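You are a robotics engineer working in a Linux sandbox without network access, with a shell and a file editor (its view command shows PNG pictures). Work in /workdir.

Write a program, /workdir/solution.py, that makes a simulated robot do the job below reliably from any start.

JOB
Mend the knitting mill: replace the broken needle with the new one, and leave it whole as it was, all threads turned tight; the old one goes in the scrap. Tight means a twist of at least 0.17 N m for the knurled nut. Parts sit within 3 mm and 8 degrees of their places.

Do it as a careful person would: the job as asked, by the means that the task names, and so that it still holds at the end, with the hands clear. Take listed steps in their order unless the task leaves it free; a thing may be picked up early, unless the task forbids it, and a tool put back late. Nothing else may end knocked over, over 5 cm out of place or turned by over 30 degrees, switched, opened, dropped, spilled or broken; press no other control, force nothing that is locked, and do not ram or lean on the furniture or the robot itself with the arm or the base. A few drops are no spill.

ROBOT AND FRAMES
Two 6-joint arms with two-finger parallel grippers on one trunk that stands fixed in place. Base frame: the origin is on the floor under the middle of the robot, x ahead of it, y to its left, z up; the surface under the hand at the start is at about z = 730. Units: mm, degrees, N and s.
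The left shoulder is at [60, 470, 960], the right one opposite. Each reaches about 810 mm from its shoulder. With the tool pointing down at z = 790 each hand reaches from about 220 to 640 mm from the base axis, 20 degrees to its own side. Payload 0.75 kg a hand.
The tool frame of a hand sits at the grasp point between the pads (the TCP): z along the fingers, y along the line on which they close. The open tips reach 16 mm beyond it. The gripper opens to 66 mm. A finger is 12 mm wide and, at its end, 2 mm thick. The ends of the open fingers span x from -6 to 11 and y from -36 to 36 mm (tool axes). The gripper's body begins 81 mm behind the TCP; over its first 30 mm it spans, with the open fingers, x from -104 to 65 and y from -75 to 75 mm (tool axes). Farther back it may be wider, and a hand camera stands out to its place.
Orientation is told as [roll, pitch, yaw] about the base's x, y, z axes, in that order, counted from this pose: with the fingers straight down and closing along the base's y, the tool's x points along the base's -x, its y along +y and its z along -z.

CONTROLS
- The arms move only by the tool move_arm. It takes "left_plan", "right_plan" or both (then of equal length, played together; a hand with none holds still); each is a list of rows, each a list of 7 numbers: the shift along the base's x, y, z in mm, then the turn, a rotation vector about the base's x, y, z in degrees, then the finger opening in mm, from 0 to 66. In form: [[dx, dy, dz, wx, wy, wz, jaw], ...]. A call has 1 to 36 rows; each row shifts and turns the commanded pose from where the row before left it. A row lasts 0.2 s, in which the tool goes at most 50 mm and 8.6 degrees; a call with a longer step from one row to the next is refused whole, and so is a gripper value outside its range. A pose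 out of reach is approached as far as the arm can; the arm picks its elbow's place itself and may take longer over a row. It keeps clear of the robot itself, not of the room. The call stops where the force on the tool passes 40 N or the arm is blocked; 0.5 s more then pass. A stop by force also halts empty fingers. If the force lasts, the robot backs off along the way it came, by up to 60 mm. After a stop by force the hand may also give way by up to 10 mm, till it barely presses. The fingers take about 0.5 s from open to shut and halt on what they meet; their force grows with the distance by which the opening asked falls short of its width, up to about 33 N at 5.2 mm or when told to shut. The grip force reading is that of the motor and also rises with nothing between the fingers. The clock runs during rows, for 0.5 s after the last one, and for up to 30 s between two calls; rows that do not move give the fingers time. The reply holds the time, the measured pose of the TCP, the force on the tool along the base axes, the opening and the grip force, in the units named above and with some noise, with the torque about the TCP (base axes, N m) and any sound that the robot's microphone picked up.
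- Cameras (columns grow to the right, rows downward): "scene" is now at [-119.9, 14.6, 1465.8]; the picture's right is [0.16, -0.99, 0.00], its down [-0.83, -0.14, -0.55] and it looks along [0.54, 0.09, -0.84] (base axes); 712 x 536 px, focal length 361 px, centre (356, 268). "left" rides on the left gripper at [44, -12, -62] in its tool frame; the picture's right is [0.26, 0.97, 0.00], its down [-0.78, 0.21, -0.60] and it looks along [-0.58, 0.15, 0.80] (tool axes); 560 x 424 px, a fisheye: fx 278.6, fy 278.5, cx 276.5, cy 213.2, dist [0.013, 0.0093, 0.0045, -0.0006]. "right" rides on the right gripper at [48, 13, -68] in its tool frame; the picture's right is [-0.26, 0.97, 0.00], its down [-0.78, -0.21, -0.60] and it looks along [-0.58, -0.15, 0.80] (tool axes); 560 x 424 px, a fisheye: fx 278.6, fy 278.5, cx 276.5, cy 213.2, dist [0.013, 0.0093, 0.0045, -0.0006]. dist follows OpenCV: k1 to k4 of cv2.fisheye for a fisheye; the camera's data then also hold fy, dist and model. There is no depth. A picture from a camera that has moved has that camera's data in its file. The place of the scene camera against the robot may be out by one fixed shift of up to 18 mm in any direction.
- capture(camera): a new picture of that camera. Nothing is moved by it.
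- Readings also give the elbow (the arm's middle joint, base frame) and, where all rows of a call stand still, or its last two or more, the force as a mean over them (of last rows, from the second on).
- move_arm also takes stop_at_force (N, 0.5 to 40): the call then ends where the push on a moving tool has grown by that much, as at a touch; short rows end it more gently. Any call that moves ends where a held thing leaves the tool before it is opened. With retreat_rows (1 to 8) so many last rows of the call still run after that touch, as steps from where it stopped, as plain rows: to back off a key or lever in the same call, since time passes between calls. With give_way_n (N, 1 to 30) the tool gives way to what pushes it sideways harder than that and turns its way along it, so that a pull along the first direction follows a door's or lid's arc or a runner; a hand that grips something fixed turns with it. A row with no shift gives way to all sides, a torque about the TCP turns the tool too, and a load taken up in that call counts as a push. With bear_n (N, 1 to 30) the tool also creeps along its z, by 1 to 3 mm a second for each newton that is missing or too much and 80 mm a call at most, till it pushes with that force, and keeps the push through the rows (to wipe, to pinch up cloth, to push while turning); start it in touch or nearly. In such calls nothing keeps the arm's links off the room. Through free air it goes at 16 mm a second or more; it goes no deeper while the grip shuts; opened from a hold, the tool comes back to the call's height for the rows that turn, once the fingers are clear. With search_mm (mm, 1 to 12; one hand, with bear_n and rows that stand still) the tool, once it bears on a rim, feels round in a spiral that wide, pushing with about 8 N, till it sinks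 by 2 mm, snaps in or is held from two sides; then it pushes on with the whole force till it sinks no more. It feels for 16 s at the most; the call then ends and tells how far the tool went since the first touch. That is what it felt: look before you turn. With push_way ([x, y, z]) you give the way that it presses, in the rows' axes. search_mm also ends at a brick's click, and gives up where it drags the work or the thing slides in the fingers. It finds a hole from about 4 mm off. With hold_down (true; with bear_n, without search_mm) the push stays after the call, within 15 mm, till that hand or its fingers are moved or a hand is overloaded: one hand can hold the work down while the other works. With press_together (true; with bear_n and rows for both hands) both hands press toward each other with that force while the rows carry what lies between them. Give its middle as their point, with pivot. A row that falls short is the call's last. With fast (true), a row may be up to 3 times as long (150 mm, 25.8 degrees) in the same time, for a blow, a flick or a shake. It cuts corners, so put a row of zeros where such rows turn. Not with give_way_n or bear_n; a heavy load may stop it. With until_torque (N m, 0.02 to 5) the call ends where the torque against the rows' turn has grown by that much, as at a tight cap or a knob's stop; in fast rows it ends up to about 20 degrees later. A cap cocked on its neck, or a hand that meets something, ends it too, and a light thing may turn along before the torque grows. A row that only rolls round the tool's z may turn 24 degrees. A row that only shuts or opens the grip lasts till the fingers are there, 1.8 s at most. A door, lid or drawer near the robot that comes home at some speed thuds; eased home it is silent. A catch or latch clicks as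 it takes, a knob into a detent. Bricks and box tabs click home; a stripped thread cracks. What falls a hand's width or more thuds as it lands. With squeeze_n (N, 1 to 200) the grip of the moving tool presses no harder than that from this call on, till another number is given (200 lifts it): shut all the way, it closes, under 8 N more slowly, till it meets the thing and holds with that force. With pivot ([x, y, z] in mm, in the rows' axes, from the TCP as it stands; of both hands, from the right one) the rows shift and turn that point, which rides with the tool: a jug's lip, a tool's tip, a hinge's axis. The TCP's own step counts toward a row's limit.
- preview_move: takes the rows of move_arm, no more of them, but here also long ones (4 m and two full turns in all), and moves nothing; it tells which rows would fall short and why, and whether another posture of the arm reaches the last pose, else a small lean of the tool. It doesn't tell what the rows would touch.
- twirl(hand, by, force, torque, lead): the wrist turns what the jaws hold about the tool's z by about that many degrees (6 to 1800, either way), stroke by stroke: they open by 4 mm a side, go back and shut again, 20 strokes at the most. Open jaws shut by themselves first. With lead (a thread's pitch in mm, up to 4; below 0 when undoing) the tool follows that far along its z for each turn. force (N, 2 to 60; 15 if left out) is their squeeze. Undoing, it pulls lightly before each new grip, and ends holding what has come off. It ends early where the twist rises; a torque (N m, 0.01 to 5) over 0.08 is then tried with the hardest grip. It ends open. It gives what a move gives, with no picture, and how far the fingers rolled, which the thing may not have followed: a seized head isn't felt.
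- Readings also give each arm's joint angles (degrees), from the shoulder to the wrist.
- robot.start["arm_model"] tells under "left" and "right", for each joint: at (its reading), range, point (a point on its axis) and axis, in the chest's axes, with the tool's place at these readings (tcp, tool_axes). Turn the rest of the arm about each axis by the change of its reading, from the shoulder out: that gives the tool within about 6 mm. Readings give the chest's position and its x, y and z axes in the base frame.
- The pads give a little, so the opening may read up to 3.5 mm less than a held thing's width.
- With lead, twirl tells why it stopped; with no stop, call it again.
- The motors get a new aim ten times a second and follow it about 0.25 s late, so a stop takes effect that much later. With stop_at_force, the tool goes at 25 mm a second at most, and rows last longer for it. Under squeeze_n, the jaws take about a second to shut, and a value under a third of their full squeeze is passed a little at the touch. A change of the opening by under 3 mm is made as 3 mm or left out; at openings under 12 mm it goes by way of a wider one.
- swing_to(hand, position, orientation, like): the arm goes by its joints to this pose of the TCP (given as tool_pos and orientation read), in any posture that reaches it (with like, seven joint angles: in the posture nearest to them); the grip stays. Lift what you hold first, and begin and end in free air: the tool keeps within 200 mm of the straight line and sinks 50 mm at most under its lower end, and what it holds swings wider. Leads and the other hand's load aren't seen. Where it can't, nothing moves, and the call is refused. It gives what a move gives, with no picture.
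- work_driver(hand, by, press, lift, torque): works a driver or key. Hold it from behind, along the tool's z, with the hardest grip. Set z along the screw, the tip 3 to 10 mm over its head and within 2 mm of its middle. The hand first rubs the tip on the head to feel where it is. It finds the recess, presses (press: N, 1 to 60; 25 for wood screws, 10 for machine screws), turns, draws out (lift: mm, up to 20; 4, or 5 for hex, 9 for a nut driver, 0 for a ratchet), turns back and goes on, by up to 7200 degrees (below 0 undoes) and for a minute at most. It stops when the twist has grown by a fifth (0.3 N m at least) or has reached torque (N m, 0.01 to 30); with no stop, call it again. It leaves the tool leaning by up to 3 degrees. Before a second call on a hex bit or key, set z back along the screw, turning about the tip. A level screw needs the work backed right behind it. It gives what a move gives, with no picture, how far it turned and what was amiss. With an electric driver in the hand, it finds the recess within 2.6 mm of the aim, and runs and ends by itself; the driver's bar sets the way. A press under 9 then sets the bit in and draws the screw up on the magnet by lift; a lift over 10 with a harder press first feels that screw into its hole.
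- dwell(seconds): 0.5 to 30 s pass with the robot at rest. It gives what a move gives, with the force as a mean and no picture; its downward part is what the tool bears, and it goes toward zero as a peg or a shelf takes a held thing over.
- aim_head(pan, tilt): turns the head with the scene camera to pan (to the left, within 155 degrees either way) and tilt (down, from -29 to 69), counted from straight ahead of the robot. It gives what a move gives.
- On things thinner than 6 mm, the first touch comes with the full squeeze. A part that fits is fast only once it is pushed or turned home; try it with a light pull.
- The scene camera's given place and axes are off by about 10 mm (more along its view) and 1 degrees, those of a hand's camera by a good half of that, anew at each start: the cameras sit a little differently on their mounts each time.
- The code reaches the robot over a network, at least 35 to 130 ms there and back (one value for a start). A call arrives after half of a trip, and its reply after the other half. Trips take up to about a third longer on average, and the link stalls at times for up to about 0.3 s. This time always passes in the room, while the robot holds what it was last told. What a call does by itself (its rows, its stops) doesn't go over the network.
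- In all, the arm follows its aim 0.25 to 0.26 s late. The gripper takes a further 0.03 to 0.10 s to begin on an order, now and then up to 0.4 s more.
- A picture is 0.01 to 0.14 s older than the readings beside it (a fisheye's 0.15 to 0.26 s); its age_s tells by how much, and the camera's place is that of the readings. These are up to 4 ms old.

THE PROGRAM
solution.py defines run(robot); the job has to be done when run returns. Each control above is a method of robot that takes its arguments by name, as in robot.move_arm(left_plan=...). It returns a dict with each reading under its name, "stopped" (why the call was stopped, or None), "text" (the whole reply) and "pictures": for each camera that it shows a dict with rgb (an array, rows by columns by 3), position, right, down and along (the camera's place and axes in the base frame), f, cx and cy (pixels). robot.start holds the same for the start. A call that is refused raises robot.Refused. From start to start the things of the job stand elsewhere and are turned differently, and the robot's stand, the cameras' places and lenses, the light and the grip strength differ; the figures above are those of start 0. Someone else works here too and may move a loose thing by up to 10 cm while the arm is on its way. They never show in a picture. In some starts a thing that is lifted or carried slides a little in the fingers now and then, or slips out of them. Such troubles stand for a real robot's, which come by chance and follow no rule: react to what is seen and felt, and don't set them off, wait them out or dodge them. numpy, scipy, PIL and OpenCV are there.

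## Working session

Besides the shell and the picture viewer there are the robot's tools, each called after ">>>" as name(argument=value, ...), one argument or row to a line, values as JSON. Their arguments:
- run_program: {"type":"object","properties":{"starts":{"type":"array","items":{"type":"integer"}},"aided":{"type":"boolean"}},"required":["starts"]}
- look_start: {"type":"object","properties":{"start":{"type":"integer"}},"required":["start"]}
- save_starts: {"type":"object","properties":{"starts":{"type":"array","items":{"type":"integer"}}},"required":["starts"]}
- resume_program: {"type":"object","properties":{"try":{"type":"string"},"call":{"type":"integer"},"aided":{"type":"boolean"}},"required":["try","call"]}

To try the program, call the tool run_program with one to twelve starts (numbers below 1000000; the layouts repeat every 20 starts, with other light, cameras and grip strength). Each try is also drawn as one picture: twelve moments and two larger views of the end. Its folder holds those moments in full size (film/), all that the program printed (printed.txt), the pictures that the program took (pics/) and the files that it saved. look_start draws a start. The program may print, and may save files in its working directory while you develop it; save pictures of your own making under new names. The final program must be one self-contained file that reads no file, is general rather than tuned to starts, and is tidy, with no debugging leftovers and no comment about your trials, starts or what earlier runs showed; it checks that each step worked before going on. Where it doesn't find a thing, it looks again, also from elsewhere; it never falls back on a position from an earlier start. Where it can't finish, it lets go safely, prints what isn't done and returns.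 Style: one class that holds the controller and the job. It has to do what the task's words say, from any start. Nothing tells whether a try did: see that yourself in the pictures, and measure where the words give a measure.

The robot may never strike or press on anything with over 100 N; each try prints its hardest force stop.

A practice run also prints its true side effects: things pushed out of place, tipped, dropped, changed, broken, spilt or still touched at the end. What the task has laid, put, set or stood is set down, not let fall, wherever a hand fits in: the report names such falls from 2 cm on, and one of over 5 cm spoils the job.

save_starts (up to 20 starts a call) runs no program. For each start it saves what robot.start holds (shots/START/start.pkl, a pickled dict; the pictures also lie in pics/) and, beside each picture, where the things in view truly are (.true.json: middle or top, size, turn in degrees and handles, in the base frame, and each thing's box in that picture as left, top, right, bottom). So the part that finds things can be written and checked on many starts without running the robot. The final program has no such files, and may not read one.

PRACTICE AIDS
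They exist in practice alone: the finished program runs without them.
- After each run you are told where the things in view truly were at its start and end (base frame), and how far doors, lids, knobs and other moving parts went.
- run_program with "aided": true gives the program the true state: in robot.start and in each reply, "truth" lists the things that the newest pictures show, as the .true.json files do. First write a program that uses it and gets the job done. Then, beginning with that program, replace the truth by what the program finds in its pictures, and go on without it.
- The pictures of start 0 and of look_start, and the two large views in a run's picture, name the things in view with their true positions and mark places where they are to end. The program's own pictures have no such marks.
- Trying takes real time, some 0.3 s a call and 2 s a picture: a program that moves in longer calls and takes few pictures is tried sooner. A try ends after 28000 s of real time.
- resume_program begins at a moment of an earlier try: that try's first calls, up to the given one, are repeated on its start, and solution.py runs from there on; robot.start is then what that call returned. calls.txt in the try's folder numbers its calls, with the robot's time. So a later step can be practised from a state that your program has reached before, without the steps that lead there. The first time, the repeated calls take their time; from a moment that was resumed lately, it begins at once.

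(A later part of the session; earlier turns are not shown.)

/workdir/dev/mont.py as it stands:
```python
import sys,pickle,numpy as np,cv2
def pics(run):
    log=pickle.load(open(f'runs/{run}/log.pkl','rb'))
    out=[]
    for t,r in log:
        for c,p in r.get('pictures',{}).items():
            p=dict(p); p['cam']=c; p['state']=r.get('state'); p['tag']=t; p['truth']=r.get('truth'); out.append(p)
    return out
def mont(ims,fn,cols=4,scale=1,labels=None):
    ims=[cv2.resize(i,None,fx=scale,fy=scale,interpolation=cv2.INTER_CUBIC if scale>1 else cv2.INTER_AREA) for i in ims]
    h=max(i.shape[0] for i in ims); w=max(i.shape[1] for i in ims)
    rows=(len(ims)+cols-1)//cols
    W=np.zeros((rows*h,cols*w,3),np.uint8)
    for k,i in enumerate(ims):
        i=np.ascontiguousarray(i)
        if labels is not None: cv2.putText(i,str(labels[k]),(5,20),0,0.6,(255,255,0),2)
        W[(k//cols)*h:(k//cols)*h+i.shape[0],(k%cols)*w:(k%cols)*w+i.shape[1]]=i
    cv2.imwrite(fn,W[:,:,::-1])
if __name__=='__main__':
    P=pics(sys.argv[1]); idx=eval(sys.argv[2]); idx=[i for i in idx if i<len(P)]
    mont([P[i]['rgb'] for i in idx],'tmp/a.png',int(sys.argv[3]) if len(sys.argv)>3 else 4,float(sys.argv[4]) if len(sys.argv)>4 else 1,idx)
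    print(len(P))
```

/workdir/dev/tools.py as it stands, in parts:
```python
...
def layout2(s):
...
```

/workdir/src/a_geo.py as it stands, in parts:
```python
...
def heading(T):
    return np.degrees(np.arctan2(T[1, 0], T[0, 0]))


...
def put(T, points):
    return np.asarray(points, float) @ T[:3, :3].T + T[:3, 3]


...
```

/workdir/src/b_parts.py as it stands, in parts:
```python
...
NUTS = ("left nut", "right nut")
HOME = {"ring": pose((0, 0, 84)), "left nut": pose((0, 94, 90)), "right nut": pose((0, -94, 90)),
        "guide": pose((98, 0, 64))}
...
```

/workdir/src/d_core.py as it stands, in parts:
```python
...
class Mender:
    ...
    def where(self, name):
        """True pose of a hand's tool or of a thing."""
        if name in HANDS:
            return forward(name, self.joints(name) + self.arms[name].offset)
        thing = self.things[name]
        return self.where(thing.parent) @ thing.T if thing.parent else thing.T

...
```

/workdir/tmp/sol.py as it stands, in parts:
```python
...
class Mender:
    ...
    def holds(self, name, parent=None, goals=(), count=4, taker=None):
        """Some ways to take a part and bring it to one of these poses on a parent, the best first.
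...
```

```bash
cd /workdir && cat src/g_job.py
```

```text
    # Finding

    def overview(self, pan):
        if abs(self.reply["head pan, tilt"][0] - pan) + abs(self.reply["head pan, tilt"][1] - 54) > 2:
            self.reply = self.robot.aim_head(pan=pan, tilt=54)
            self.reply = self.robot.dwell(seconds=0.5)
        if self.latest is None or self.latest[0] != self.reply["t"]:
            self.latest = self.reply["t"], self.capture("scene")
        return self.latest[1]

    def find(self, name):
        """Look for a large thing with the head, first where it was, then all over the table."""
        headings = list(heading(self.where(name)) + np.arange(-60, 61, 30)) if self.known(name) and name == "mill" else ()
        for pan in (0, 20, -20):
            if self.known(name) and self.sight(self.overview(pan), name) or self.spot(self.overview(pan), name, headings):
                return
        raise Trouble(f"the {name} isn't to be seen")

    def map_table(self):
        """Note where the head sees the bare table or things that it knows, and where the sheet stands behind them."""
        shot = self.overview(0)
        cells = np.stack(np.meshgrid(*[edges[1:] - CELL / 2 for edges in GRID], TABLE_Z, indexing="ij"), -1)[:, :, 0]
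        C = put(inv(self.viewpoint(shot)), cells)
        colour = cast(self.split(shot, None)[1], unit(C.reshape(-1, 3)))[1].reshape(C.shape[:2])
        green = sample(colour_map(shot, GREEN, 1.5), project(shot.lens, C)) > 0.4
        self.table = ndimage.binary_closing(green | (colour != GREEN) & (colour != FINGER), iterations=3)
        ends = np.where(self.table, cells[..., 0], 0).max(0)
        self.sheet = np.where(ndimage.minimum_filter1d(ends, 21) > 450, ends, 800)

    def orange_slots(self, shot):
        stems = np.array([put(slot_pose(k), [(-2, 0, z) for z in range(48, 72, 3)]) for k in range(12)])
        C = put(self.seen_from(shot, "mill"), stems)
        image = ndimage.maximum_filter(colour_map(shot, ORANGE, 0.5), 3)
        return (sample(image, project(shot.lens, C)) * in_view(shot, C)).mean(1)

    def middle(self, name):
        return put(self.where(name), corners_of(self.things[name].shape).mean(0))

    def inspect(self, point, away, slant=0):
        """Take a close picture of a place with the nearer hand, from another side after each mishap."""
        hand = min(HANDS, key=lambda h: norm(point - SHOULDER[h]) + 999 * len(self.parts_on(h)))
        self.withdraw(partner(hand))
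        self.arms[hand].jaw = 60.0
        self.face(hand, point, away, (30, -30, 0)[self.mishaps % 3], slant)
        return self.capture(hand)

    def lose(self, name):
        if self.known(name):
            self.things[name].last = self.where(name)
        self.settle(name, None, None)

    def in_tray(self, shot):
        floor = put(self.seen_from(shot, "tray"), np.mgrid[-56:57, -37:38, 6:7].reshape(3, -1).T)
        orange = sample(colour_map(shot, ORANGE, 0.5), project(shot.lens, floor)[None])[0] * in_view(shot, floor)
        return (orange > 0.6).sum() > 60

    def locate(self, name):
        """Look for a part with the hands: in its seats, round its last place, and then farther and farther off."""
        thing = self.things[name]
        seats = ([(thing.parent, thing.T)] if thing.parent and self.known(name) else []) + thing.seats[:-3:-1]
        self.lose(name)
        for parent, T in seats:
            self.settle(name, parent, T, [1, 1, 4, 2, 2, 2])
            shot = self.inspect(self.middle(name), 70)
            if self.sight(shot, parent) and self.sight(shot, name, SURE_FIT - 0.05):
                return
            self.settle(name, None, None)
        if name == "old needle" and self.in_tray(self.inspect(self.middle("tray"), 90)):
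            thing.parent = "tray"
            return
        places = [(xy, GREEN) for xy in [thing.last[:2, 3], *product((240, 350, 460), range(-360, 361, 180))]]
        places += [(self.where("mill")[:2, 3], PINK)] * (name in NUTS and self.things["ring"].parent == "mill")
        for xy, ground in sorted(places, key=lambda place: norm(place[0] - thing.last[:2, 3])):
            if (self.spot(self.inspect(np.r_[xy, LEVELS[ground]], 150), name, ground=ground)
                    and self.spot(self.inspect(self.middle(name), 100, 36), name, ground=ground)):
                return
        raise Trouble(f"the {name} isn't to be found")

    def recover(self, name, afresh):
        """Get the hands clear after a mishap, and find out how things stand now; afresh gives up a grasp."""
        self.mishaps += 1
        for hand in sorted(HANDS, key=lambda h: not self.parts_on(h)):
            self.get_clear(hand)
        if self.slot is None:
            return
        for large in ("mill", "tray", "stand"):
            self.find(large)
        if self.things[name].parent in HANDS:
            self.loosen(name, 8, 5)
            if not afresh:
                return
            self.park(name)
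        self.locate(name)

    # The job

    def survey(self, name):
        """Find the things and the broken needle, and learn how the arms and their cameras truly stand."""
        for hand in HANDS:
            self.sight(self.capture(hand), hand)
        for hand in HANDS:
            self.withdraw(hand)
        for part, T in HOME.items():
            self.settle(part, "mill", T)
        self.settle("new needle", "stand", IN_STAND)
        for large in ("mill", "tray", "stand"):
            self.find(large)
        votes = np.zeros(12)
        for hand in HANDS:
            for swing, opening in ((-35, 24), (45, 50)):
                self.arms[hand].jaw = float(opening)
                self.face(hand, put(self.where("mill"), (0, 0, 100)), 140, swing)
                shot = self.capture(hand)
                self.sight(shot, hand)
                if self.sight(shot, "mill"):
                    votes += self.orange_slots(shot)
            self.withdraw(hand)
        if votes.max() < 0.5:
            raise Trouble(f"the {name} isn't to be seen")
        self.map_table()
        self.slot = slot_pose(votes.argmax())
        self.things["mill"].shape = mill_shape(votes.argmax())
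        self.settle(name, "mill", self.slot)

    def turn_guide_aside(self, name):
        """Pull the yarn guide, with the other hand on the mill, and park it in its socket, turned away from the ring."""
        seats = [HOME[name] @ turn("z", a) for a in (90, -90)]
        if self.things[name].parent == "mill" and abs(heading(self.things[name].T)) < 45:
            way, P = self.with_helper(name, self.holds(name, "mill", seats, 12))
            helper, lever = partner(way.hand), (78 + put(P, (0, 0, 16))[0]) / 176
            self.touch(helper, P)
            self.hold_down(helper, P, HOLDS[0])
            self.grip(way.hand, name, way.G)
            for push in HOLDS:
                if push > HOLDS[0]:
                    self.hold_down(helper, P, push)
                if self.lift(way.hand, name, way.G, 5 + push * lever):
                    break
            else:
                raise Trouble("the guide won't come")
            self.lift_off(helper)
        way = self.fetch(name, "mill", seats)
        self.seat(way.hand, name, way.goal, 2, 5)

    def undo_nut(self, name):
        thing = self.things[name]
        if thing.parent == "mill":
            hand = self.over_nut(name)
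            for _ in range(12):
                self.regrip(hand, name, STROKE)
                self.turn_nut(hand, name, -STROKE)
                if self.nut_height(name) > THREAD - 0.1:
                    G = flat(0, 0, 0, heading(inv(self.where(name)) @ self.where(hand) @ DOWN)) @ thing.grasps[0]
                    if self.lift(hand, name, G, 2):
                        break
            else:
                raise Trouble(f"the {name} won't come off")
        if thing.parent or self.where(name)[2, 3] > TABLE_Z + 40:
            self.park(name)

    def take_ring_off(self, name):
        if self.things[name].parent:
            self.park(name)

    def scrap_needle(self, name):
        """Lower the broken needle into the tray, as flat as the hand allows, and let go."""
        thing = self.things[name]
        if thing.parent == "tray":
            return
        way = self.fetch(name, "tray", [flat(0, 0, 3, end + yaw) @ T for T, _ in thing.lays
                                        for end in (0, 180) for yaw in range(-60, 61, 20)])
        hand = way.hand
        self.travel(hand, raised(self.where("tray") @ way.goal @ inv(thing.T), 50))
        self.look(hand, "tray", name)
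        P = self.where("tray") @ way.goal
        self.line(hand, raised(P @ inv(thing.T), 8))
        self.sink(hand, name, P, -2, 0)
        self.let_go(hand, name, "tray", way.goal)
        self.lose(name)
        if not self.in_tray(self.capture(hand)):
            raise Trouble(f"the {name} isn't in the tray")
        thing.parent = "tray"

    def fit_needle(self, name):
        thing = self.things[name]
        if thing.parent == "stand":
            shot, fits = self.inspect(self.middle(name), 80), []
            for yaw in (0, 180):
                thing.T = IN_STAND @ turn("z", yaw)
                fits.append((self.measure(shot, "stand", *self.expected(shot, "stand")).share, yaw))
            thing.T = IN_STAND @ turn("z", max(fits)[1])
            if not self.sight(shot, "stand"):
                raise Trouble("the stand isn't where it was")
        self.seat(self.fetch(name, "mill", [self.slot]).hand, name, self.slot)

    def fit_ring(self, name):
        """Put the ring back, if possible the same way round, though both its halves look alike."""
        seats = [HOME[name], HOME[name] @ turn("z", 180)]
        way = self.fetch(name, "mill", seats[:1] if self.holds(name, "mill", seats[:1]) else seats)
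        self.seat(way.hand, name, way.goal)

    def do_up_nut(self, name):
        """Start a nut on its stud, run it down and turn it tight."""
        if self.things[name].parent == "mill":
            self.settle(name, "mill", raised(HOME[name], np.clip(self.nut_height(name) - 1, 0, THREAD)))
            hand = self.over_nut(name)
        else:
            way = self.fetch(name, "mill", [HOME[name] @ turn("z", a) for a in range(0, 360, 30)])
            hand = way.hand
            self.enter(hand, name, way.goal)
            self.settle(name, "mill", raised(HOME[name], THREAD))
            self.turn_nut(hand, name, STROKE)
        for _ in range(10):
            self.regrip(hand, name, -STROKE)
            if self.tighten(hand, name):
                break
        else:
            raise Trouble(f"the {name} won't get tight")
        self.let_go(hand, name, "mill", HOME[name], [0.3, 0.3, 3, 0.5, 0.5, 0])
        self.look(hand, "mill", name)
        if self.nut_height(name) > 2.5:
            raise Trouble(f"the {name} isn't down")
        self.settle(name, "mill", HOME[name])

    def snap_home(self, name):
        """Press on the guide till it snaps, right over its axis, since it binds otherwise."""
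        top = put(HOME[name], (0, 0, 62))
        ways = [(self.ease(hand, T, 40), hand, T) for hand in HANDS for T in self.presses(hand, top)[:1]]
        if not ways:
            raise Trouble(f"no hand can press the {name}")
        _, hand, T = max(ways, key=lambda way: way[0])
        P = inv(self.where("mill")) @ T
        self.touch(hand, P)
        for push in range(4, 21, 2):
            if not self.press(hand, P, push) or "snap" in self.sound:
                break
        self.lift_off(hand)
        if "snap" not in self.sound:
            raise Trouble(f"the {name} won't snap home")

    def fit_guide(self, name):
        thing = self.things[name]
        if thing.parent != "mill" or norm(gap(HOME[name], thing.T)) > 8:
            self.seat(self.fetch(name, "mill", [HOME[name]]).hand, name, HOME[name], 2, 5)
        if "snap" not in self.sound:
            self.snap_home(name)
        self.doubt("thing", name, [0.5, 0.5, 2, 0.5, 0.5, 0.5])
        shot = self.inspect(self.middle(name), 70)
        if not (self.sight(shot, "mill") and self.sight(shot, name)) or norm(gap(HOME[name], thing.T)[:3]) > 3:
            raise Trouble(f"the {name} isn't home")

    def attempt(self, step, name):
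        """Do a step, and after a mishap look again and try once more."""
        for tries in range(8):
            try:
                if tries:
                    self.recover(name, tries == 3)
                step(name)
                return True
            except (Trouble, self.robot.Refused) as trouble:
                print(f"{step.__name__}: {trouble}")
        return False

    def leave(self, hand):
        """Set down what a hand still holds, and take it away."""
        self.get_clear(hand)
        for name in self.parts_on(hand):
            self.park(name)
        self.withdraw(hand)

    def work(self):
        steps = [(self.survey, "old needle"), (self.turn_guide_aside, "guide"), *[(self.undo_nut, nut) for nut in NUTS],
                 (self.take_ring_off, "ring"), (self.scrap_needle, "old needle"), (self.fit_needle, "new needle"),
                 (self.fit_ring, "ring"), *[(self.do_up_nut, nut) for nut in NUTS], (self.fit_guide, "guide")]
        while steps and self.attempt(*steps[0]):
            steps.pop(0)
        for hand in HANDS:
            try:
                self.leave(hand)
            except (Trouble, self.robot.Refused) as trouble:
                print(f"leave: {trouble}")
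        for step, name in steps:
            print(f"Not done: {step.__name__.replace('_', ' ')} ({name})")
        if not steps:
            print("The mill is mended.")


def run(robot):
    Mender(robot).work()
```

```bash
cd /workdir && cp -r src tmp/src_035 && cat src/[a-z]_*.py > solution.py && ls runs | tail -30 | tr '\n' ' ' && cat dev/build.py dev/wrap.py dev/full.py dev/mock.py dev/ed.py
```

```text
033_start208 033_start209 033_start212 033_start214 033_start215 033_start218 034_start200 034_start201 034_start202 034_start204 034_start205 034_start207 034_start208 034_start209 034_start212 034_start214 034_start215 034_start218 035_start200 035_start201 035_start202 035_start205 035_start207 035_start208 035_start209 035_start212 035_start214 035_start215 035_start218 035_start219 # build.py script [run mark [k]]
import sys,glob,pickle,base64,zlib,ast
src=''.join(open(f).read() for f in sorted(glob.glob('/workdir/src/[a-z]_*.py')))+open('/workdir/dev/wrap.py').read()+open(sys.argv[1]).read()
if len(sys.argv)>2:
    f=sorted(glob.glob(f'/workdir/runs/{sys.argv[2]}*/log.pkl'))[0]
    log=pickle.load(open(f,'rb')); ms=[x for x in log['marks'] if x[0]==sys.argv[3] or str(x[1])==sys.argv[3]]
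    tag,n,st=ms[int(sys.argv[4]) if len(sys.argv)>4 else 0]
    src+='\n_RESUME[:]=[%d,%r]\n'%(n,base64.b64encode(zlib.compress(pickle.dumps(st))).decode())
    src+='_SKIP[:]=%r\n'%([x[0] for x in log['marks'] if x[1]<=n]+log.get('skip',[]))
    print('resume',f.split('/')[-2],'call',n)
ast.parse(src); open('/workdir/solution.py','w').write(src)


import pickle as _pk, time as _tm, traceback as _tb, copy as _cp
np.set_printoptions(precision=2, suppress=True, linewidth=200)
class Proxy:
    def __init__(s, robot):
        s.r, s.start, s.Refused, s.n, s.calls = robot, robot.start, robot.Refused, 0, []
        s.truth = robot.start.get('truth')
    def __getattr__(s, name):
        def call(**kw):
            r = getattr(s.r, name)(**kw); s.n += 1
            if r.get('truth'): s.truth = r['truth']
            s.calls.append((s.n, name, kw, {k: v for k, v in r.items() if k != 'pictures'}))
            if r.get('stopped') or any(w in r.get('text', '') for w in ('sound', 'click', 'thud', 'heard', 'out of reach')):
                note('  !', name, [l for l in r['text'].split('\n') if not l.startswith(('left_', 'right_', 'chest', 'head', 'left joints', 'right joints'))])
            return r
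        return call
_RESUME = []; _SKIP = []; _LOG = []; _T0 = _tm.time(); _P = [None]
def note(*a):
    _LOG.append('%3d %4.0f ' % (_P[0].n if _P[0] else 0, _tm.time() - _T0) + ' '.join(str(x) for x in a))
class Dev(Mender):
    def __init__(s, robot):
        _P[0] = Proxy(robot); s.shots = []; s.marks = []; s.moves = []
        if _RESUME:
            import base64, zlib
            s.robot = _P[0]; s.robot.n = _RESUME[0]; s.things = make_things(); s.latest = None
            s.restore(_pk.loads(zlib.decompress(base64.b64decode(_RESUME[1]))))
        else: super().__init__(_P[0])
    def state(s):
        d = {k: v for k, v in s.__dict__.items() if k not in ('robot', 'shots', 'marks', 'moves', 'latest') and not callable(v)}
        d['reply'] = {k: v for k, v in s.reply.items() if k not in ('pictures', 'arm_model')}
        d['things'] = {n: Record(parent=t.parent, T=t.T, seats=t.seats, last=t.last) for n, t in s.things.items()}
        return _cp.deepcopy(d)
    def restore(s, d):
        d = _cp.deepcopy(d)
        for n, t in d.pop('things').items(): s.things[n].__dict__.update(t.__dict__)
        s.__dict__.update(d)
        s.__dict__.setdefault('sound', ''); s.__dict__.setdefault('mishaps', 0)
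        if 'sheet' not in d: s.sheet = np.full(len(GRID[1]) - 1, 600.0); s.table = np.pad(s.table, ((0, 20), (0, 0))) if s.table is not None else None
        if s.slot is not None: s.things['mill'].shape = mill_shape(round(heading(s.slot) / 30) % 12)
    def mark(s, tag):
        s.marks.append((tag, s.robot.n, s.state())); note('== mark', tag, 't', s.reply['t'])
    def develop(s, camera, picture):
        p = dict(picture); p['rgb'] = cv2.imencode('.png', picture['rgb'])[1]
        s.shots.append(dict(camera=camera, picture=p, before=s.state(), n=s.robot.n, truth=s.robot.truth, fits=[]))
        shot = super().develop(camera, picture); shot.index = len(s.shots) - 1
        return shot
    def measure(s, shot, name, *a, **k):
        f = super().measure(shot, name, *a, **k); s.lastfit = (round(f.share, 2), round(float(f.score), 2))
        s.shots[shot.index]['fits'].append((name, f.T, f.share)); return f
    def sight(s, shot, name, *a, **k):
        T0 = s.seen_from(shot, name); r = super().sight(shot, name, *a, **k)
        note("pic", shot.index, shot.camera, name, bool(r), *s.lastfit, untwist(inv(T0) @ s.seen_from(shot, name)).round(1)); s.shots[shot.index]['after'] = s.state(); return r
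    def spot(s, shot, name, *a, **k):
        r = super().spot(shot, name, *a, **k)
        note('pic', shot.index, shot.camera, 'spot', name, r, untwist(s.where(name)).round(0) if r else ''); s.shots[shot.index]['after'] = s.state(); return r
    def follow(s, hand, path, *a, **k):
        q0 = s.joints(hand); sag = s.arms[hand].lags.copy(); r = super().follow(hand, path, *a, **k)
        s.moves.append(dict(n=s.robot.n, hand=hand, q0=q0, want=path[-1] - s.arms[hand].offset, q=s.joints(hand), cmd=inverse(hand, s.arms[hand].command), sag=sag, way=s.arms[hand].way.copy(), rows=len(path), a=a, k=k))
        return r
    def line(s, hand, T, *a, **k):
        import sys; fr = sys._getframe(1); r = super().line(hand, T, *a, **k); who = fr.f_code.co_name
        if who == 'sink': note('  sink', k['push'], untwist(inv(fr.f_locals['P']) @ s.where(fr.f_locals['name'])).round(1), s.reply[hand + '_contact_force'])
        if who in ('press', 'touch') and k.get('push') is not None: note('  press', hand, k['push'], put(inv(s.where('mill')) @ s.where(hand), (3.5, 0, 16)).round(1), s.reply[hand + '_contact_force'])
        if who == 'draw': note('  draw', k['push'], gap(fr.f_locals['P'], s.where(fr.f_locals['name'])).round(1), s.reply[hand + '_contact_force'], s.opening(hand))
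        return r
    def sink(s, hand, name, P, *a, **k):
        note('sink', name, a, untwist(inv(P) @ s.where(name)).round(1)); return super().sink(hand, name, P, *a, **k)
    def grip(s, hand, name, G):
        note('grip', hand, name, untwist(G @ DOWN).round(0), inverse(hand, s.where(name) @ G).round(0)); return super().grip(hand, name, G)
    def reach(s, hand, T, tol, point=np.eye(4), **k):
        import sys; who = sys._getframe(1).f_code.co_name; n = s.robot.n; a = gap(T @ point, s.where(hand) @ point).round(1); r = super().reach(hand, T, tol, point, **k)
        if who == 'rise' or not r: note('  reach', who, r, s.robot.n - n, a[:3], gap(T @ point, s.where(hand) @ point).round(1))
        return r
    def hand_over(s, name, way):
        note('hand_over', name, way.hand, untwist(way.meeting).round(0)); s.mark('hand_over'); return super().hand_over(name, way)
    def show(s, hand, tag='', T=None):
        r = s.reply
        note(tag, hand, untwist(inv(s.where('mill')) @ s.where(hand) @ DOWN).round(1) if T is None else gap(T, s.where(hand)).round(1), 'F', r[hand + '_contact_force'], 'o', r[hand + '_opening'], r[hand + '_finger_force'], 'e', inverse(hand, s.arms[hand].command) - s.joints(hand))
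    def true(s, *names):
        for t in s.robot.truth or []:
            if any(n in t['name'] for n in names): note('    true', t['name'], t.get('centre') or t.get('top'), t.get('yaw'), t.get('tilt'), t.get('foot_top_z'))
    def attempt(s, step, name):
        if _SKIP and (step.__name__ + ' ' + name) in _SKIP: return True
        def wrapped(n):
            try: step(n)
            except Exception as e:
                note('TROUBLE', repr(e), [f.name for f in _tb.extract_tb(e.__traceback__)][1:]); s.mark('trouble'); raise
        wrapped.__name__ = step.__name__
        r = super().attempt(wrapped, name); s.true(*(['mill', 'nut'] if 'nut' in name else ['guide'] if name == 'guide' else ['@'])); s.mark(step.__name__ + ' ' + name); s.save(); return r
    def recover(s, name, *a):
        try: super().recover(name, *a)
        except Exception as e:
            note('RECOVER TROUBLE', repr(e), [f.name for f in _tb.extract_tb(e.__traceback__)][1:]); raise
        s.mark('recovered')
    def roll(s, hand, angle, **k):
        r = super().roll(hand, angle, **k)
        if s.arms[hand].jaw == 0:
            item = '%.0f:%.2f' % (s.joints(hand)[5], s.reply[hand + '_moment'][2])
            if ' roll ' in _LOG[-1]: _LOG[-1] += ' ' + item
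            else: note('  roll', 'at', (inv(s.where('mill')) @ s.where(hand))[:3, 3].round(1), s.opening(hand), item)
        return r
    def save(s):
        _pk.dump(dict(shots=s.shots, marks=s.marks, moves=s.moves, calls=s.robot.calls, end=s.state(), skip=list(_SKIP)), open('log.pkl', 'wb'))
        open('notes.txt', 'w').write('\n'.join(_LOG) + '\n')
def run(robot):
    m = Dev(robot)
    try: script(m)
    except Exception: note(_tb.format_exc()); print(_tb.format_exc()[-500:])
    finally: m.save()
def script(m): m.work()
import sys; sys.path.insert(0,'dev')
from tools import *
import tools, sol
class Fake:
    class Refused(Exception): pass
    def __init__(s):
        s.start=_ST=tools._ST; s.r={k:v for k,v in _ST.items() if k!='pictures'}; s.n=0
        s.cmd={h:pose(s.r[h+'_tool_pos'],Rotation.from_euler('xyz',s.r[h+'_orientation'],degrees=True).as_matrix())@DOWN for h in HANDS}; s.way={h:np.zeros(6) for h in HANDS}; s.q={h:inverse(h,s.cmd[h]) for h in HANDS}
    def out(s,h=None):
        s.r=dict(s.r); s.r['t']+=1; s.r['stopped']=None; s.r['text']=''; s.n+=1
        if h:
            a=inverse(h,s.cmd[h]); L=lags(a); s.q[h]=np.clip(s.q[h],a-L[1],a-L[0]); T=forward(h,s.q[h])
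            s.r[h+'_tool_pos']=T[:3,3]; s.r[h+'_orientation']=Rotation.from_matrix((T@DOWN)[:3,:3]).as_euler('xyz',degrees=True)
        return s.r
    def move_arm(s,**k):
        h='left' if 'left_plan' in k else 'right'; rows=np.array(k[h+'_plan']); assert 1<=len(rows)<=36
        for r in rows:
            assert norm(r[:3])<=50 and norm(r[3:6])<=24 and 0<=r[6]<=66; s.cmd[h]=moved(s.cmd[h],r[:6]); s.out(h); s.n-=1
        r=s.out(h); r[h+'_opening']=rows[-1][6]; return r
    def swing_to(s,hand,position,orientation,like):
        s.cmd[hand]=pose(position,Rotation.from_euler('xyz',orientation,degrees=True).as_matrix())@DOWN; return s.out(hand)
    def aim_head(s,pan,tilt): r=s.out(); r['head pan, tilt']=[pan,tilt]; return r
    def dwell(s,seconds): return s.out()
    def capture(s,camera): s.n+=1; return dict(pictures={camera:tools._ST['pictures'][camera]})
def mock(L,fail=()):
    truth=layout2(L); fail=list(fail)
    class M(Dev):
        def develop(s,camera,picture): return Record(camera=camera,lens=picture,given=s.given(picture),rgb=np.float32(picture['rgb']),likeness=None,maps={})
        def sight(s,shot,name):
            if fail and fail[0][0]==name and s.robot.n>=fail[0][1]: fail.pop(0); return False
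            return True
        def measure(s,*a): return Record(share=1)
        def spot(s,shot,name,headings=()):
            if name in ('mill','tray','stand'): s.settle(name,None,truth.things[name].T,np.ones(6))
            else: s.settle(name,None,flat(*s.things[name].last[:2,3],730,s.rng.uniform(0,360) if len(s.things[name].rests)>1 else 0)@s.things[name].rests[s.rng.integers(len(s.things[name].rests))],np.ones(6))
            return True
        def orange_slots(s,shot): return np.eye(12)[5]
        def map_table(s): s.table=truth.table
        def in_tray(s,shot): return True
        def holding(s,hand,name):
            if fail and fail[0][0]=='drop '+name and s.robot.n>=fail[0][1] and s.things[name].parent==hand:
                fail[0]=('gone',0); s.things[name].seats=[]; return False
            if fail and fail[0][0]=='gone': fail.pop(0); s.things[name].seats=[]; return False
            return True
        def tighten(s,hand,name):
            s.reply[hand+'_moment']=[0,0,0.4*(s.nut_height(name)<1)]; return super().tighten(hand,name)
        def press(s,hand,P,force):
            r=True; s.sound='snap' if force==6 and s.things['old needle'].parent=='tray' else 'pop'; return r
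        def save(s): pass
        def fetch(s,name,*a):
            w=super().fetch(name,*a)
            if name=='ring': print('ring goal',round(heading(w.goal)),round(w.merit))
            return w
    m=M(Fake()); tools._LOG.clear(); t0=time.time(); m.work(); print('layout',L,'calls',m.robot.n,'cpu',round(time.time()-t0)); return m
if __name__=='__main__':
    for a in sys.argv[1:]:
        a=eval(a); a=a if isinstance(a,tuple) else (a,)
        mock(a[0],a[1:]); print('\n'.join(l[:200] for l in tools._LOG if 'TROUBLE' in l))
def sub(f,*pairs):
    s=open('/workdir/src/'+f).read()
    for a,b in zip(pairs[::2],pairs[1::2]):
        assert s.count(a)==1,(f,a,s.count(a)); s=s.replace(a,b)
    open('/workdir/src/'+f,'w').write(s)
def between(f,a,b,new):
    s=open('/workdir/src/'+f).read(); i=s.index(a); j=s.index(b,i+1) if b else len(s); open('/workdir/src/'+f,'w').write(s[:i]+new+s[j:])
```

```bash
cd /workdir && grep -l -i "out of reach" runs/03[2-5]*/notes.txt; grep -h -i "out of reach" runs/03[2-5]*/notes.txt | cut -c1-400 | head -20; ls runs/035_start202 | head
```

```text
runs/032_start116/notes.txt
runs/035_start202/notes.txt
 18   42   ! move_arm ['t: 38.2', 'left hand out of reach, approached as far as the arm can: row 9 (row 9: joint 6 at its end (1 is at the shoulder); short by 1.0 mm and 6.0 degrees)']
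326 1193   ! move_arm ['t: 620.8', "right hand out of reach, approached as far as the arm can: row 1 (row 1: the arm would meet the robot's body; short by 0.0 mm and 3.0 degrees)"]
328 1197   ! move_arm ['t: 623.1', 'right hand out of reach, approached as far as the arm can: row 6 (row 6: joint 6 at its end (1 is at the shoulder); short by 0.0 mm and 5.0 degrees)']
329 1197   ! move_arm ['t: 623.9', 'right hand out of reach, approached as far as the arm can: row 1 (row 1: joint 6 at its end (1 is at the shoulder); short by 18.0 mm and 6.0 degrees)']
330 1198   ! move_arm ['t: 624.7', 'right hand out of reach, approached as far as the arm can: row 1 (row 1: joint 6 at its end (1 is at the shoulder); short by 19.0 mm and 5.0 degrees)']
calls.txt
film.png
notes.txt
printed.txt
solution.py
```

```bash
cd /workdir && awk '$1>=300 && $1<=345' runs/035_start202/notes.txt | cut -c1-260; sed -n '322,332p' runs/035_start202/calls.txt | cut -c1-900; awk '$1>=15 && $1<=24' runs/032_start116/notes.txt | cut -c1-260
```

```text
300 1063   roll at [ -1.7  94.8 118.5] 21.4 165:0.05
303 1072 pic 56 right mill True 0.66 0.52 [-0.2  1.6  0.1  0.  -0.   0.8]
306 1093   roll at [ -0.8  94.4 118.9] 21.4 165:0.16
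309 1102 pic 57 right mill True 0.66 0.53 [-0.5  0.7  0.   0.  -0.   0.4]
312 1125   roll at [ -0.1  93.3 118.3] 21.1 165:0.06
315 1136 pic 58 right mill True 0.63 0.52 [-0.   0.2  0.1  0.  -0.   0.1]
318 1155   roll at [ -0.9  93.4 116.6] 21.4 165:0.13
321 1165 pic 59 right mill True 0.65 0.51 [-0.2  0.5 -0.   0.  -0.   0.2]
324 1187   roll at [ -0.4  93.1 116.8] 21.4 165:-0.02
326 1193   ! move_arm ['t: 620.8', "right hand out of reach, approached as far as the arm can: row 1 (row 1: the arm would meet the robot's body; short by 0.0 mm and 3.0 degrees)"]
327 1195 pic 60 right mill True 0.74 0.67 [ 0.8 -0.7  0.1 -0.   0.   0.8]
328 1197   ! move_arm ['t: 623.1', 'right hand out of reach, approached as far as the arm can: row 6 (row 6: joint 6 at its end (1 is at the shoulder); short by 0.0 mm and 5.0 degrees)']
329 1197   ! move_arm ['t: 623.9', 'right hand out of reach, approached as far as the arm can: row 1 (row 1: joint 6 at its end (1 is at the shoulder); short by 18.0 mm and 6.0 degrees)']
330 1198   ! move_arm ['t: 624.7', 'right hand out of reach, approached as far as the arm can: row 1 (row 1: joint 6 at its end (1 is at the shoulder); short by 19.0 mm and 5.0 degrees)']
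330 1198   reach regrip False 3 [-0.2 -0.2  0.1] [ 1.7 -0.4 -0.6  0.6  1.1 20.6]
334 1210 pic 61 right mill True 0.64 0.56 [-0.1  0.2  0.2  0.  -0.  -0.1]
337 1213   reach regrip False 3 [ 0.9  0.1 -6.3] [-1.7 -0.7  2.5 -0.2 -0.   0.1]
339 1233   roll at [ -2.3  96.  117.4] 21.4 165:-0.02
342 1245 pic 62 right mill True 0.65 0.56 [-5.8  4.3 -0.1 -0.   0.  -3. ]
345 1254   reach regrip False 3 [ 1.2 -5.6 -9. ] [-0.3  2.6  3.6  0.6 -0.3 -0.1]
322 612.4 s move_arm
323 614.0 s move_arm
324 618.0 s move_arm
325 620.0 s move_arm
326 620.8 s move_arm
327 620.9 s capture
328 623.1 s move_arm
329 623.9 s move_arm
330 624.7 s move_arm
331 626.3 s move_arm
332 627.9 s move_arm
 15   34 pic 6 scene mill True 0.81 0.82 [ 0.2 -0.   0.1 -0.  -0.1 -0.1]
 15   34 pic 6 scene tray True 0.8 0.96 [-0.2 -0.6 -0.7  0.1  0.  -0.1]
 15   34 pic 6 scene stand True 0.75 0.78 [-0.1 -0.  -0.1  0.   0.  -1.1]
 17   40 pic 7 left left True 0.76 0.57 [-0.  0.  0. -0. -0.  0.]
 17   40 pic 7 left mill True 0.77 0.72 [ 0.3 -1.2  0.5 -0.1 -0.1  0.1]
 18   42   ! move_arm ['t: 38.2', 'left hand out of reach, approached as far as the arm can: row 9 (row 9: joint 6 at its end (1 is at the shoulder); short by 1.0 mm and 6.0 degrees)']
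 18   42 TROUBLE Trouble('the left arm was stopped on its way') ['survey', 'face', 'travel']
 18   42 == mark trouble t 38.2
 21   49 == mark recovered t 49.9
 22   51 pic 8 left left True 0.99 0.78 [ 0.  0.  0.  0. -0.  0.]
 23   52 pic 9 right right True 0.98 0.81 [-0. -0.  0. -0. -0. -0.]
 24   53 pic 10 scene mill True 0.8 0.83 [ 0.1  0.  -0.   0.  -0.1  0. ]
 24   53 pic 10 scene tray True 0.8 0.94 [-0.1 -0.4 -0.5  0.1  0.  -0. ]
 24   53 pic 10 scene stand True 0.75 0.78 [-0.  -0.1 -0.1  0.   0.  -0.2]
```

```bash
cd /workdir && sed -n 1,80p dev/tools.py | cut -c1-220; cat > dev/t60.py <<'E'
import sys; sys.path.insert(0,'dev')
from tools import *
for L in range(20):
    m=layout2(L)
    M=m.where('mill')
    out=[]
    for n in NUTS:
        w=m.holds(n,count=1)
        out.append((put(M,HOME[n][:3,3])[:2].round(0),[x.hand[0] for x in w]))
    print(L,M[:2,3].round(0),round(heading(M)),out)
E
python dev/t60.py
```

```text
import sys,os,glob,pickle,time,json
import numpy as np, cv2
np.set_printoptions(precision=2,suppress=True,linewidth=200)
sys.path.insert(0,'/workdir/dev')
from mont import mont
def source(): return ''.join(open(f).read() for f in sorted(glob.glob('/workdir/src/[a-z]_*.py')))
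open('/workdir/tmp/sol.py','w').write(source()); sys.path.insert(0,'/workdir/tmp')
from sol import *
def overlay(m,shot,names,scale=2,crop=None,raw=False):
    rgb=shot.lens['rgb'] if raw else shot.rgb.clip(0,255).astype(np.uint8)
    im=cv2.resize(rgb,None,fx=scale,fy=scale,interpolation=cv2.INTER_CUBIC); allp=[]
    for n in names:
        if n not in HANDS and m.things[n].T is None: continue
        own,others=m.split(shot,n); e=outline(shot,own,m.seen_from(shot,n),others,3.)
        for p,a,b in zip(e.pixels,e.a,e.b):
            q=(p+.5)*scale-.5; allp.append(q); cv2.circle(im,(int(q[0]*16),int(q[1]*16)),10,(0,255,255) if a!=b else (255,255,0),-1,cv2.LINE_AA,4)
    if crop and allp:
        c=(np.min(allp,0)+np.max(allp,0))/2; return cv2.getRectSubPix(im,crop,tuple(float(round(x)) for x in c))
    return im
exec(open('/workdir/dev/wrap.py').read())
def load(run):
    return pickle.load(open(sorted(glob.glob(f'/workdir/runs/{run}*/log.pkl'))[0],'rb'))
_ST=pickle.load(open('/workdir/shots/0/start.pkl','rb'))
def revive(log,i,when='after'):
    sh=log['shots'][i]; m=Dev(Record(start=_ST,Refused=Exception)); m.restore(sh['before'])
    p=dict(sh['picture']); p['rgb']=cv2.imdecode(p['rgb'],1); shot=m.develop(sh['camera'],p)
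    if when=='after' and 'after' in sh: m.restore(sh['after'])
    return m,shot
def layout(s):
    """A Dev with the things of layout s and both hands withdrawn."""
    L=pickle.load(open('/workdir/tmp/lay.pkl','rb'))[s]
    m=Dev(Record(start=_ST,Refused=Exception)); m.restore([x for x in load('010')['marks'] if x[0]=='survey'][0][2])
    m.things['mill'].T=flat(*L['c'],730,L['a'])
    if L['new']: m.things['stand'].T=flat(*L['new'][0][:2],730,L['new'][1])
    return m
def sethand(m,h,T,opening=None):
    m.arms[h].offset=np.zeros(6); m.reply[h+'_tool_pos']=T[:3,3]; m.reply[h+'_orientation']=Rotation.from_matrix((T@inv(DOWN))[:3,:3]).as_euler('xyz',degrees=True)
    if opening is not None: m.reply[h+'_opening']=opening
def layout2(s):
    L=pickle.load(open('/workdir/tmp/lay.pkl','rb'))[s]
    m=Dev(Record(start=_ST,Refused=Exception)); m.restore([x for x in load('022')['marks'] if x[0]=='survey'][0][2])
    m.things['mill'].T=flat(*L['c'],730,L['a']); m.things['tray'].T=L['tray']
    m.things['stand'].T=flat(*L['new'][0][:2],730,L['new'][1])
    m.slot=slot_pose(5); m.things['mill'].shape=mill_shape(5); m.settle('old needle','mill',m.slot,np.zeros(6))
    m.settle('new needle','stand',IN_STAND,np.zeros(6))
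    return m
0 [315.  19.] -5 [(array([323., 113.]), ['l']), (array([307., -75.]), ['r'])]
1 [339.  53.] -18 [(array([368., 142.]), ['l']), (array([310., -36.]), ['r'])]
2 [285. -89.] 51 [(array([212., -30.]), ['r', 'l']), (array([ 358., -148.]), ['r'])]
3 [296. -41.] 38 [(array([238.,  33.]), ['l']), (array([ 354., -115.]), ['r'])]
4 [ 320. -155.] 22 [(array([285., -68.]), ['r']), (array([ 355., -242.]), ['r'])]
5 [307. -34.] -7 [(array([318.,  59.]), ['l']), (array([ 296., -127.]), ['r'])]
6 [377. -39.] 9 [(array([362.,  54.]), ['l']), (array([ 392., -132.]), ['r'])]
7 [368. -78.] 5 [(array([360.,  16.]), ['l']), (array([ 376., -172.]), ['r'])]
8 [327.   9.] 27 [(array([284.,  93.]), ['l']), (array([370., -75.]), ['r'])]
9 [387.  -7.] 15 [(array([363.,  84.]), ['l']), (array([411., -98.]), ['r'])]
10 [387.   7.] -10 [(array([403., 100.]), ['l']), (array([371., -86.]), ['r'])]
11 [300. -32.] 23 [(array([263.,  55.]), ['l']), (array([ 337., -119.]), ['r'])]
12 [314.  43.] 1 [(array([312., 137.]), ['l']), (array([316., -51.]), ['r'])]
13 [309.  84.] -3 [(array([314., 178.]), ['l']), (array([304., -10.]), ['r'])]
14 [300.  32.] 23 [(array([263., 119.]), ['l']), (array([337., -55.]), ['r'])]
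15 [325. -50.] -23 [(array([362.,  37.]), ['l']), (array([ 288., -137.]), ['r'])]
16 [312. -37.] 7 [(array([301.,  56.]), ['l']), (array([ 323., -130.]), ['r'])]
17 [ 320. -269.] 6 [(array([ 310., -176.]), ['r', 'r']), (array([ 330., -362.]), ['r'])]
18 [290. -34.] 37 [(array([233.,  41.]), ['l']), (array([ 347., -109.]), ['r'])]
19 [389.  90.] -28 [(array([433., 173.]), ['l']), (array([345.,   7.]), ['l'])]
```

```bash
cd /workdir && grep -n "TROUBLE" runs/035_start212/notes.txt | cut -c1-220 | head -30; echo; grep -n -B12 -m1 "RECOVER TROUBLE.*can't reach" runs/035_start212/notes.txt | cut -c1-220
```

```text
27: 40  216 TROUBLE Trouble("the guide isn't between the fingers") ['turn_guide_aside', 'lift2', 'check_grip']
88:151  724 TROUBLE Trouble('the left arm was stopped on its way') ['undo_nut', 'park', 'travel']
166:290 1173 TROUBLE Trouble('the right arm was stopped on its way') ['fit_needle', 'seat', 'enter', 'travel']
168:291 1174 RECOVER TROUBLE Trouble("the right hand can't reach") ['recover', 'get_clear', 'line', 'line']
169:292 1175 RECOVER TROUBLE Trouble("the right hand can't reach") ['recover', 'get_clear', 'line', 'line']
170:293 1176 RECOVER TROUBLE Trouble("the right hand can't reach") ['recover', 'get_clear', 'line', 'line']
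171:294 1177 RECOVER TROUBLE Trouble("the right hand can't reach") ['recover', 'get_clear', 'line', 'line']
172:295 1179 RECOVER TROUBLE Trouble("the right hand can't reach") ['recover', 'get_clear', 'line', 'line']
173:296 1180 RECOVER TROUBLE Trouble("the right hand can't reach") ['recover', 'get_clear', 'line', 'line']
174:297 1181 RECOVER TROUBLE Trouble("the right hand can't reach") ['recover', 'get_clear', 'line', 'line']

156-269 1119   sink 0.0 [-1.5  0.9 -0.7  0.1 -0.1 -0. ] [-14.0, 1.7, 10.4]
157-273 1128 == mark scrap_needle old needle t 527.1
158-276 1137 pic 48 right stand True 0.97 0.98 [ 1.6  0.1 -0.8  0.   0.  -0.2]
159-276 1137 grip right new needle [  0.  -3.  60.  -0.  -0. -90.] [  39.   38.   84.    0.   58. -152.]
160-279 1144 pic 49 right stand True 0.99 0.93 [ 0.1  0.3  0.1  0.1  0.  -0. ]
161-284 1155   draw -0.0 [-0.3 -0.6  6.1 -0.1  0.1 -0.4] [-1.2, -2.3, -7.9] 7.0
162-285 1156   draw -0.0 [-0.4 -0.6 18.3 -0.2  0.1 -0. ] [-2.4, -1.4, -8.3] 7.0
163-286 1157   draw -0.0 [-0.2 -0.6 29.5 -0.2  0.1 -0.1] [-0.8, -0.7, -8.2] 7.0
164-288 1168 DROP fit_needle new needle end [266.  70. 824.]
165-290 1173 == mark drop t 566.3
166-290 1173 TROUBLE Trouble('the right arm was stopped on its way') ['fit_needle', 'seat', 'enter', 'travel']
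167-290 1173 == mark trouble t 566.3
168:291 1174 RECOVER TROUBLE Trouble("the right hand can't reach") ['recover', 'get_clear', 'line', 'line']
```

```bash
cd /workdir && for r in 202 209 219; do echo == $r; grep -n -A12 "hand_over .*nut" runs/035_start$r/notes.txt | cut -c1-200 | head -42; done
```

```text
== 202
250:461 1621 hand_over right nut left [ 352.  -30. 1000.   72.  105.   -2.]
251-461 1621 == mark hand_over t 829.1
252-462 1628 grip left right nut [  -0.   -4.   -9. -127.  127.    0.] [-69.  18.  92.  53.  33.  54.]
253-464 1637 pic 78 left right nut True 0.71 0.53 [ 1.4 -1.3 -0.3  0.1  0.2 -0.1]
254:470 1654 hand_over right nut right [ 409.  -72. 1000.   21. -115.  106.]
255-470 1654 == mark hand_over t 855.5
256-471 1664 grip right right nut [  0.   0.  24.   0.  -0. 150.] [ 28.  24. 116. 119.  72.   2.]
257-473 1674 pic 79 right right nut False 0.0 0.0 [-0. -0.  0. -0. -0. -0.]
258-473 1674 TROUBLE Trouble("the right nut isn't where it was") ['do_up_nut', 'fetch', 'hand_over', 'hand_over', 'grip', 'grip', 'close_in', 'look']
259-473 1674 == mark trouble t 869.5
260-476 1694 pic 80 scene mill True 0.71 0.67 [ 0.   0.   0.1  0.  -0.  -0. ]
261-476 1694 pic 80 scene tray True 0.91 0.92 [-0.  -0.1 -0.1  0.   0.  -0. ]
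262-476 1694 pic 80 scene stand True 0.92 1.03 [-0. -0. -0.  0. -0.  0.]
263-478 1703 pic 81 left right nut True 0.6 0.4 [-0.4  0.9  3.6 -0.  -0.5  0.1]
264-479 1705 sink right nut (-2, 0) [-0.9  0.7 -7.7 -0.  -0.2 -0.1]
265-480 1707   sink 0.0 [-1.1  0.7 -1.7 -0.  -0.2 -0.2] [-11.0, 3.1, 8.7]
266-481 1709   sink 0.0 [-1.6 -1.3 -1.5  0.4 -0.   0. ] [-12.0, 5.1, 19.7]
--
275:497 1738 hand_over right nut right [ 434.  -11. 1000.    0.  125. -129.]
276-497 1738 == mark hand_over t 915.8
277-498 1744 grip right right nut [ 0.  0. 24.  0. -0. 60.] [ 32.  31.  97. 110.  65.  77.]
278-500 1755 pic 86 right right nut False 0.0 0.0 [ 0.  0. -0.  0. -0. -0.]
279-500 1755 TROUBLE Trouble("the right nut isn't where it was") ['do_up_nut', 'fetch', 'hand_over', 'hand_over', 'grip', 'grip', 'close_in', 'look']
280-500 1755 == mark trouble t 927.8
281-503 1773 pic 87 scene mill True 0.72 0.64 [ 0.  0.  0.  0. -0. -0.]
282-503 1773 pic 87 scene tray True 0.91 0.92 [ 0.  -0.1 -0.1  0.   0.  -0. ]
283-503 1773 pic 87 scene stand True 0.92 1.03 [-0. -0. -0.  0. -0.  0.]
284-503 1773 == mark recovered t 940.6
285:503 1773 hand_over right nut right [ 418.   39. 1000.   47.  103. -103.]
286-503 1773 == mark hand_over t 940.6
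287-504 1783 grip right right nut [ 0.  0. 24.  0. -0. 60.] [ 40.  33.  96. 124.  59.  26.]
288-506 1793 pic 88 right right nut False 0.0 0.0 [ 0.  0. -0. -0.  0. -0.]
289-506 1793 TROUBLE Trouble("the right nut isn't where it was") ['do_up_nut', 'fetch', 'hand_over', 'hand_over', 'grip', 'grip', 'close_in', 'look']
290-506 1793 == mark trouble t 954.1
291-509 1812 pic 89 scene mill True 0.71 0.66 [ 0.  0.  0.  0. -0. -0.]
292-509 1812 pic 89 scene tray True 0.91 0.92 [ 0.  -0.1 -0.   0.   0.  -0. ]
293-509 1812 pic 89 scene stand True 0.92 1.03 [-0. -0. -0.  0. -0.  0.]
294-509 1812 == mark recovered t 967.2
295:509 1813 hand_over right nut right [ 367.  -48. 1000.   52.   95.  -87.]
296-509 1813 == mark hand_over t 967.2
297-510 1822 grip right right nut [ 0.  0. 24.  0. -0. 60.] [ 32.  24. 115. 115.  74.   8.]
298-512 1832 pic 90 right right nut False 0.0 0.0 [-0. -0. -0. -0.  0. -0.]
== 209
285:412 1451 hand_over left nut right [ 428.   23. 1000. -106.   97.   49.]
286-412 1451 == mark hand_over t 806.5
287-413 1457 grip right left nut [  -0.   -4.   -9. -127.  127.    0.] [41. 37. 57. 43. 65. 24.]
288-415 1464 pic 90 right left nut True 0.69 0.62 [-1.2  0.2 -0.4  0.  -0.  -0.1]
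289-420 1474   reach grip False 3 [-0.6  2.2 -0.1] [-1.2 -0.3 -1.8 -0.1  0.1  0.3]
290:424 1487 hand_over left nut left [ 430.  -57. 1000.  -69.   73.   81.]
291-424 1487 == mark hand_over t 834.2
292-425 1491 grip left left nut [ 0.  0. 24.  0. -0.  0.] [ -42.   34.   92. -123.   52.  -52.]
293-427 1505 pic 91 left left nut False 0.0 0.0 [-0. -0. -0.  0.  0. -0.]
294-427 1505 TROUBLE Trouble("the left nut isn't where it was") ['do_up_nut', 'fetch', 'hand_over', 'hand_over', 'grip', 'grip', 'close_in', 'look']
295-427 1505 == mark trouble t 845.0
296-427 1505     true knitting mill [392.0, -4.0, 779.0] -73.0 0 [730.0, 829.0]
297-427 1505     true knurled nut [427.0, -50.0, 998.0] -173.0 89 [982.0, 1015.0]
298-427 1505 == mark do_up_nut left nut t 845.0
299-431 1532 pic 92 right left nut True 0.86 0.73 [-0.1  0.4  0.3 -0.2 -0.1  0. ]
300-432 1533 sink left nut (-2, 0) [ 0.9  1.3 -6.  -0.3 -0.1 -0.1]
301-433 1536   sink 0.0 [ 0.7  0.7 -3.2 -0.2 -0.1 -0.1] [-11.7, -4.3, 15.8]
302-434 1537   sink 0.0 [ 0.7  0.1 -3.2 -0.1 -0.1 -0.1] [-10.0, -5.0, 19.2]
== 219
203:317 1140 hand_over left nut right [ 391.  -27. 1000.  -92.   99.   40.]
204-317 1140 == mark hand_over t 599.6
205-318 1147 grip right left nut [ -2.  -3.  -9. -90. 156.   0.] [ 42.  15.  94.  52.  38. -17.]
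206-320 1155 pic 61 right left nut True 0.76 0.59 [ 0.6 -1.7 -2.2 -0.1 -0.4 -0.2]
207:326 1178 hand_over left nut left [ 437.  -22. 1000.  -63.  -81.  -75.]
208-326 1178 == mark hand_over t 623.8
209-327 1190 grip left left nut [  0.   0.  24.   0.  -0. 120.] [ -36.   34.   93. -117.   62.   27.]
210-329 1199 pic 62 left left nut False 0.0 0.0 [ 0. -0. -0. -0. -0.  0.]
211-329 1199 TROUBLE Trouble("the left nut isn't where it was") ['do_up_nut', 'fetch', 'hand_over', 'hand_over', 'grip', 'grip', 'close_in', 'look']
212-329 1199 == mark trouble t 637.3
213-332 1215 pic 63 scene mill True 0.86 0.88 [ 0.   0.  -0.1  0.  -0.  -0. ]
214-332 1215 pic 63 scene tray True 0.73 0.99 [ 0.1 -0.1 -0.1  0.   0.  -0. ]
215-332 1215 pic 63 scene stand True 0.94 1.03 [-0.  -0.1 -0.1 -0.  -0.  -0. ]
216-332 1215 == mark recovered t 650.3
217:332 1215 hand_over left nut left [ 362.   38. 1000.  -56.   89.   91.]
218-332 1215 == mark hand_over t 650.3
219-333 1224 grip left left nut [ 0.  0. 24.  0. -0.  0.] [ -35.   21.  118. -120.   67.  -64.]
220-335 1236 pic 64 left left nut False 0.0 0.0 [ 0.  0.  0. -0.  0.  0.]
221-335 1236 TROUBLE Trouble("the left nut isn't where it was") ['do_up_nut', 'fetch', 'hand_over', 'hand_over', 'grip', 'grip', 'close_in', 'look']
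222-335 1236 == mark trouble t 664.2
223-338 1254 pic 65 scene mill True 0.84 0.87 [ 0.  0. -0.  0. -0. -0.]
224-338 1254 pic 65 scene tray True 0.69 1.0 [ 0.  -0.1 -0.1  0.   0.  -0. ]
225-338 1254 pic 65 scene stand True 0.94 1.03 [-0.  -0.1 -0.1 -0.  -0.  -0. ]
226-340 1262 pic 66 right left nut True 0.72 0.63 [-0.8  0.   6.7  3.2 -3.9  0.1]
227-341 1264 sink left nut (-2, 0) [-0.2  0.2 -6.8  0.4 -0.1  0.2]
228-342 1266   sink 0.0 [-0.6  0.6  0.6 -0.1 -0.1  0.2] [-10.1, -3.2, 5.0]
229-343 1268   sink 0.0 [-1.7 -1.2  2.5  0.2 -0.3  0.1] [-12.5, -3.8, 9.8]
--
238:359 1298 hand_over left nut left [ 434.  -79. 1000.  -92.  -14.  -18.]
239-359 1298 == mark hand_over t 710.7
240-360 1309 grip left left nut [ 0.  0. 24.  0. -0. 30.] [ -40.   42.   78. -114.   60.   28.]
241-362 1318 pic 71 left left nut False 0.0 0.0 [ 0.  0.  0. -0.  0.  0.]
242-362 1318 TROUBLE Trouble("the left nut isn't where it was") ['do_up_nut', 'fetch', 'hand_over', 'hand_over', 'grip', 'grip', 'close_in', 'look']
243-362 1318 == mark trouble t 723.7
244-365 1337 pic 72 scene mill True 0.85 0.9 [ 0.  0. -0.  0. -0. -0.]
245-365 1337 pic 72 scene tray True 0.69 1.0 [ 0.  -0.1 -0.1  0.   0.  -0. ]
246-365 1337 pic 72 scene stand True 0.94 1.03 [-0.  -0.1 -0.   0.  -0.  -0. ]
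247-365 1337 == mark recovered t 736.9
248:365 1337 hand_over left nut left [ 359.  -26. 1000.  -91.  -13.  -14.]
249-365 1337 == mark hand_over t 736.9
250-366 1347 grip left left nut [ 0.  0. 24.  0. -0. 30.] [ -42.   27.  106. -122.   63.   39.]
251-368 1357 pic 73 left left nut False 0.0 0.0 [ 0. -0. -0.  0. -0.  0.]
```

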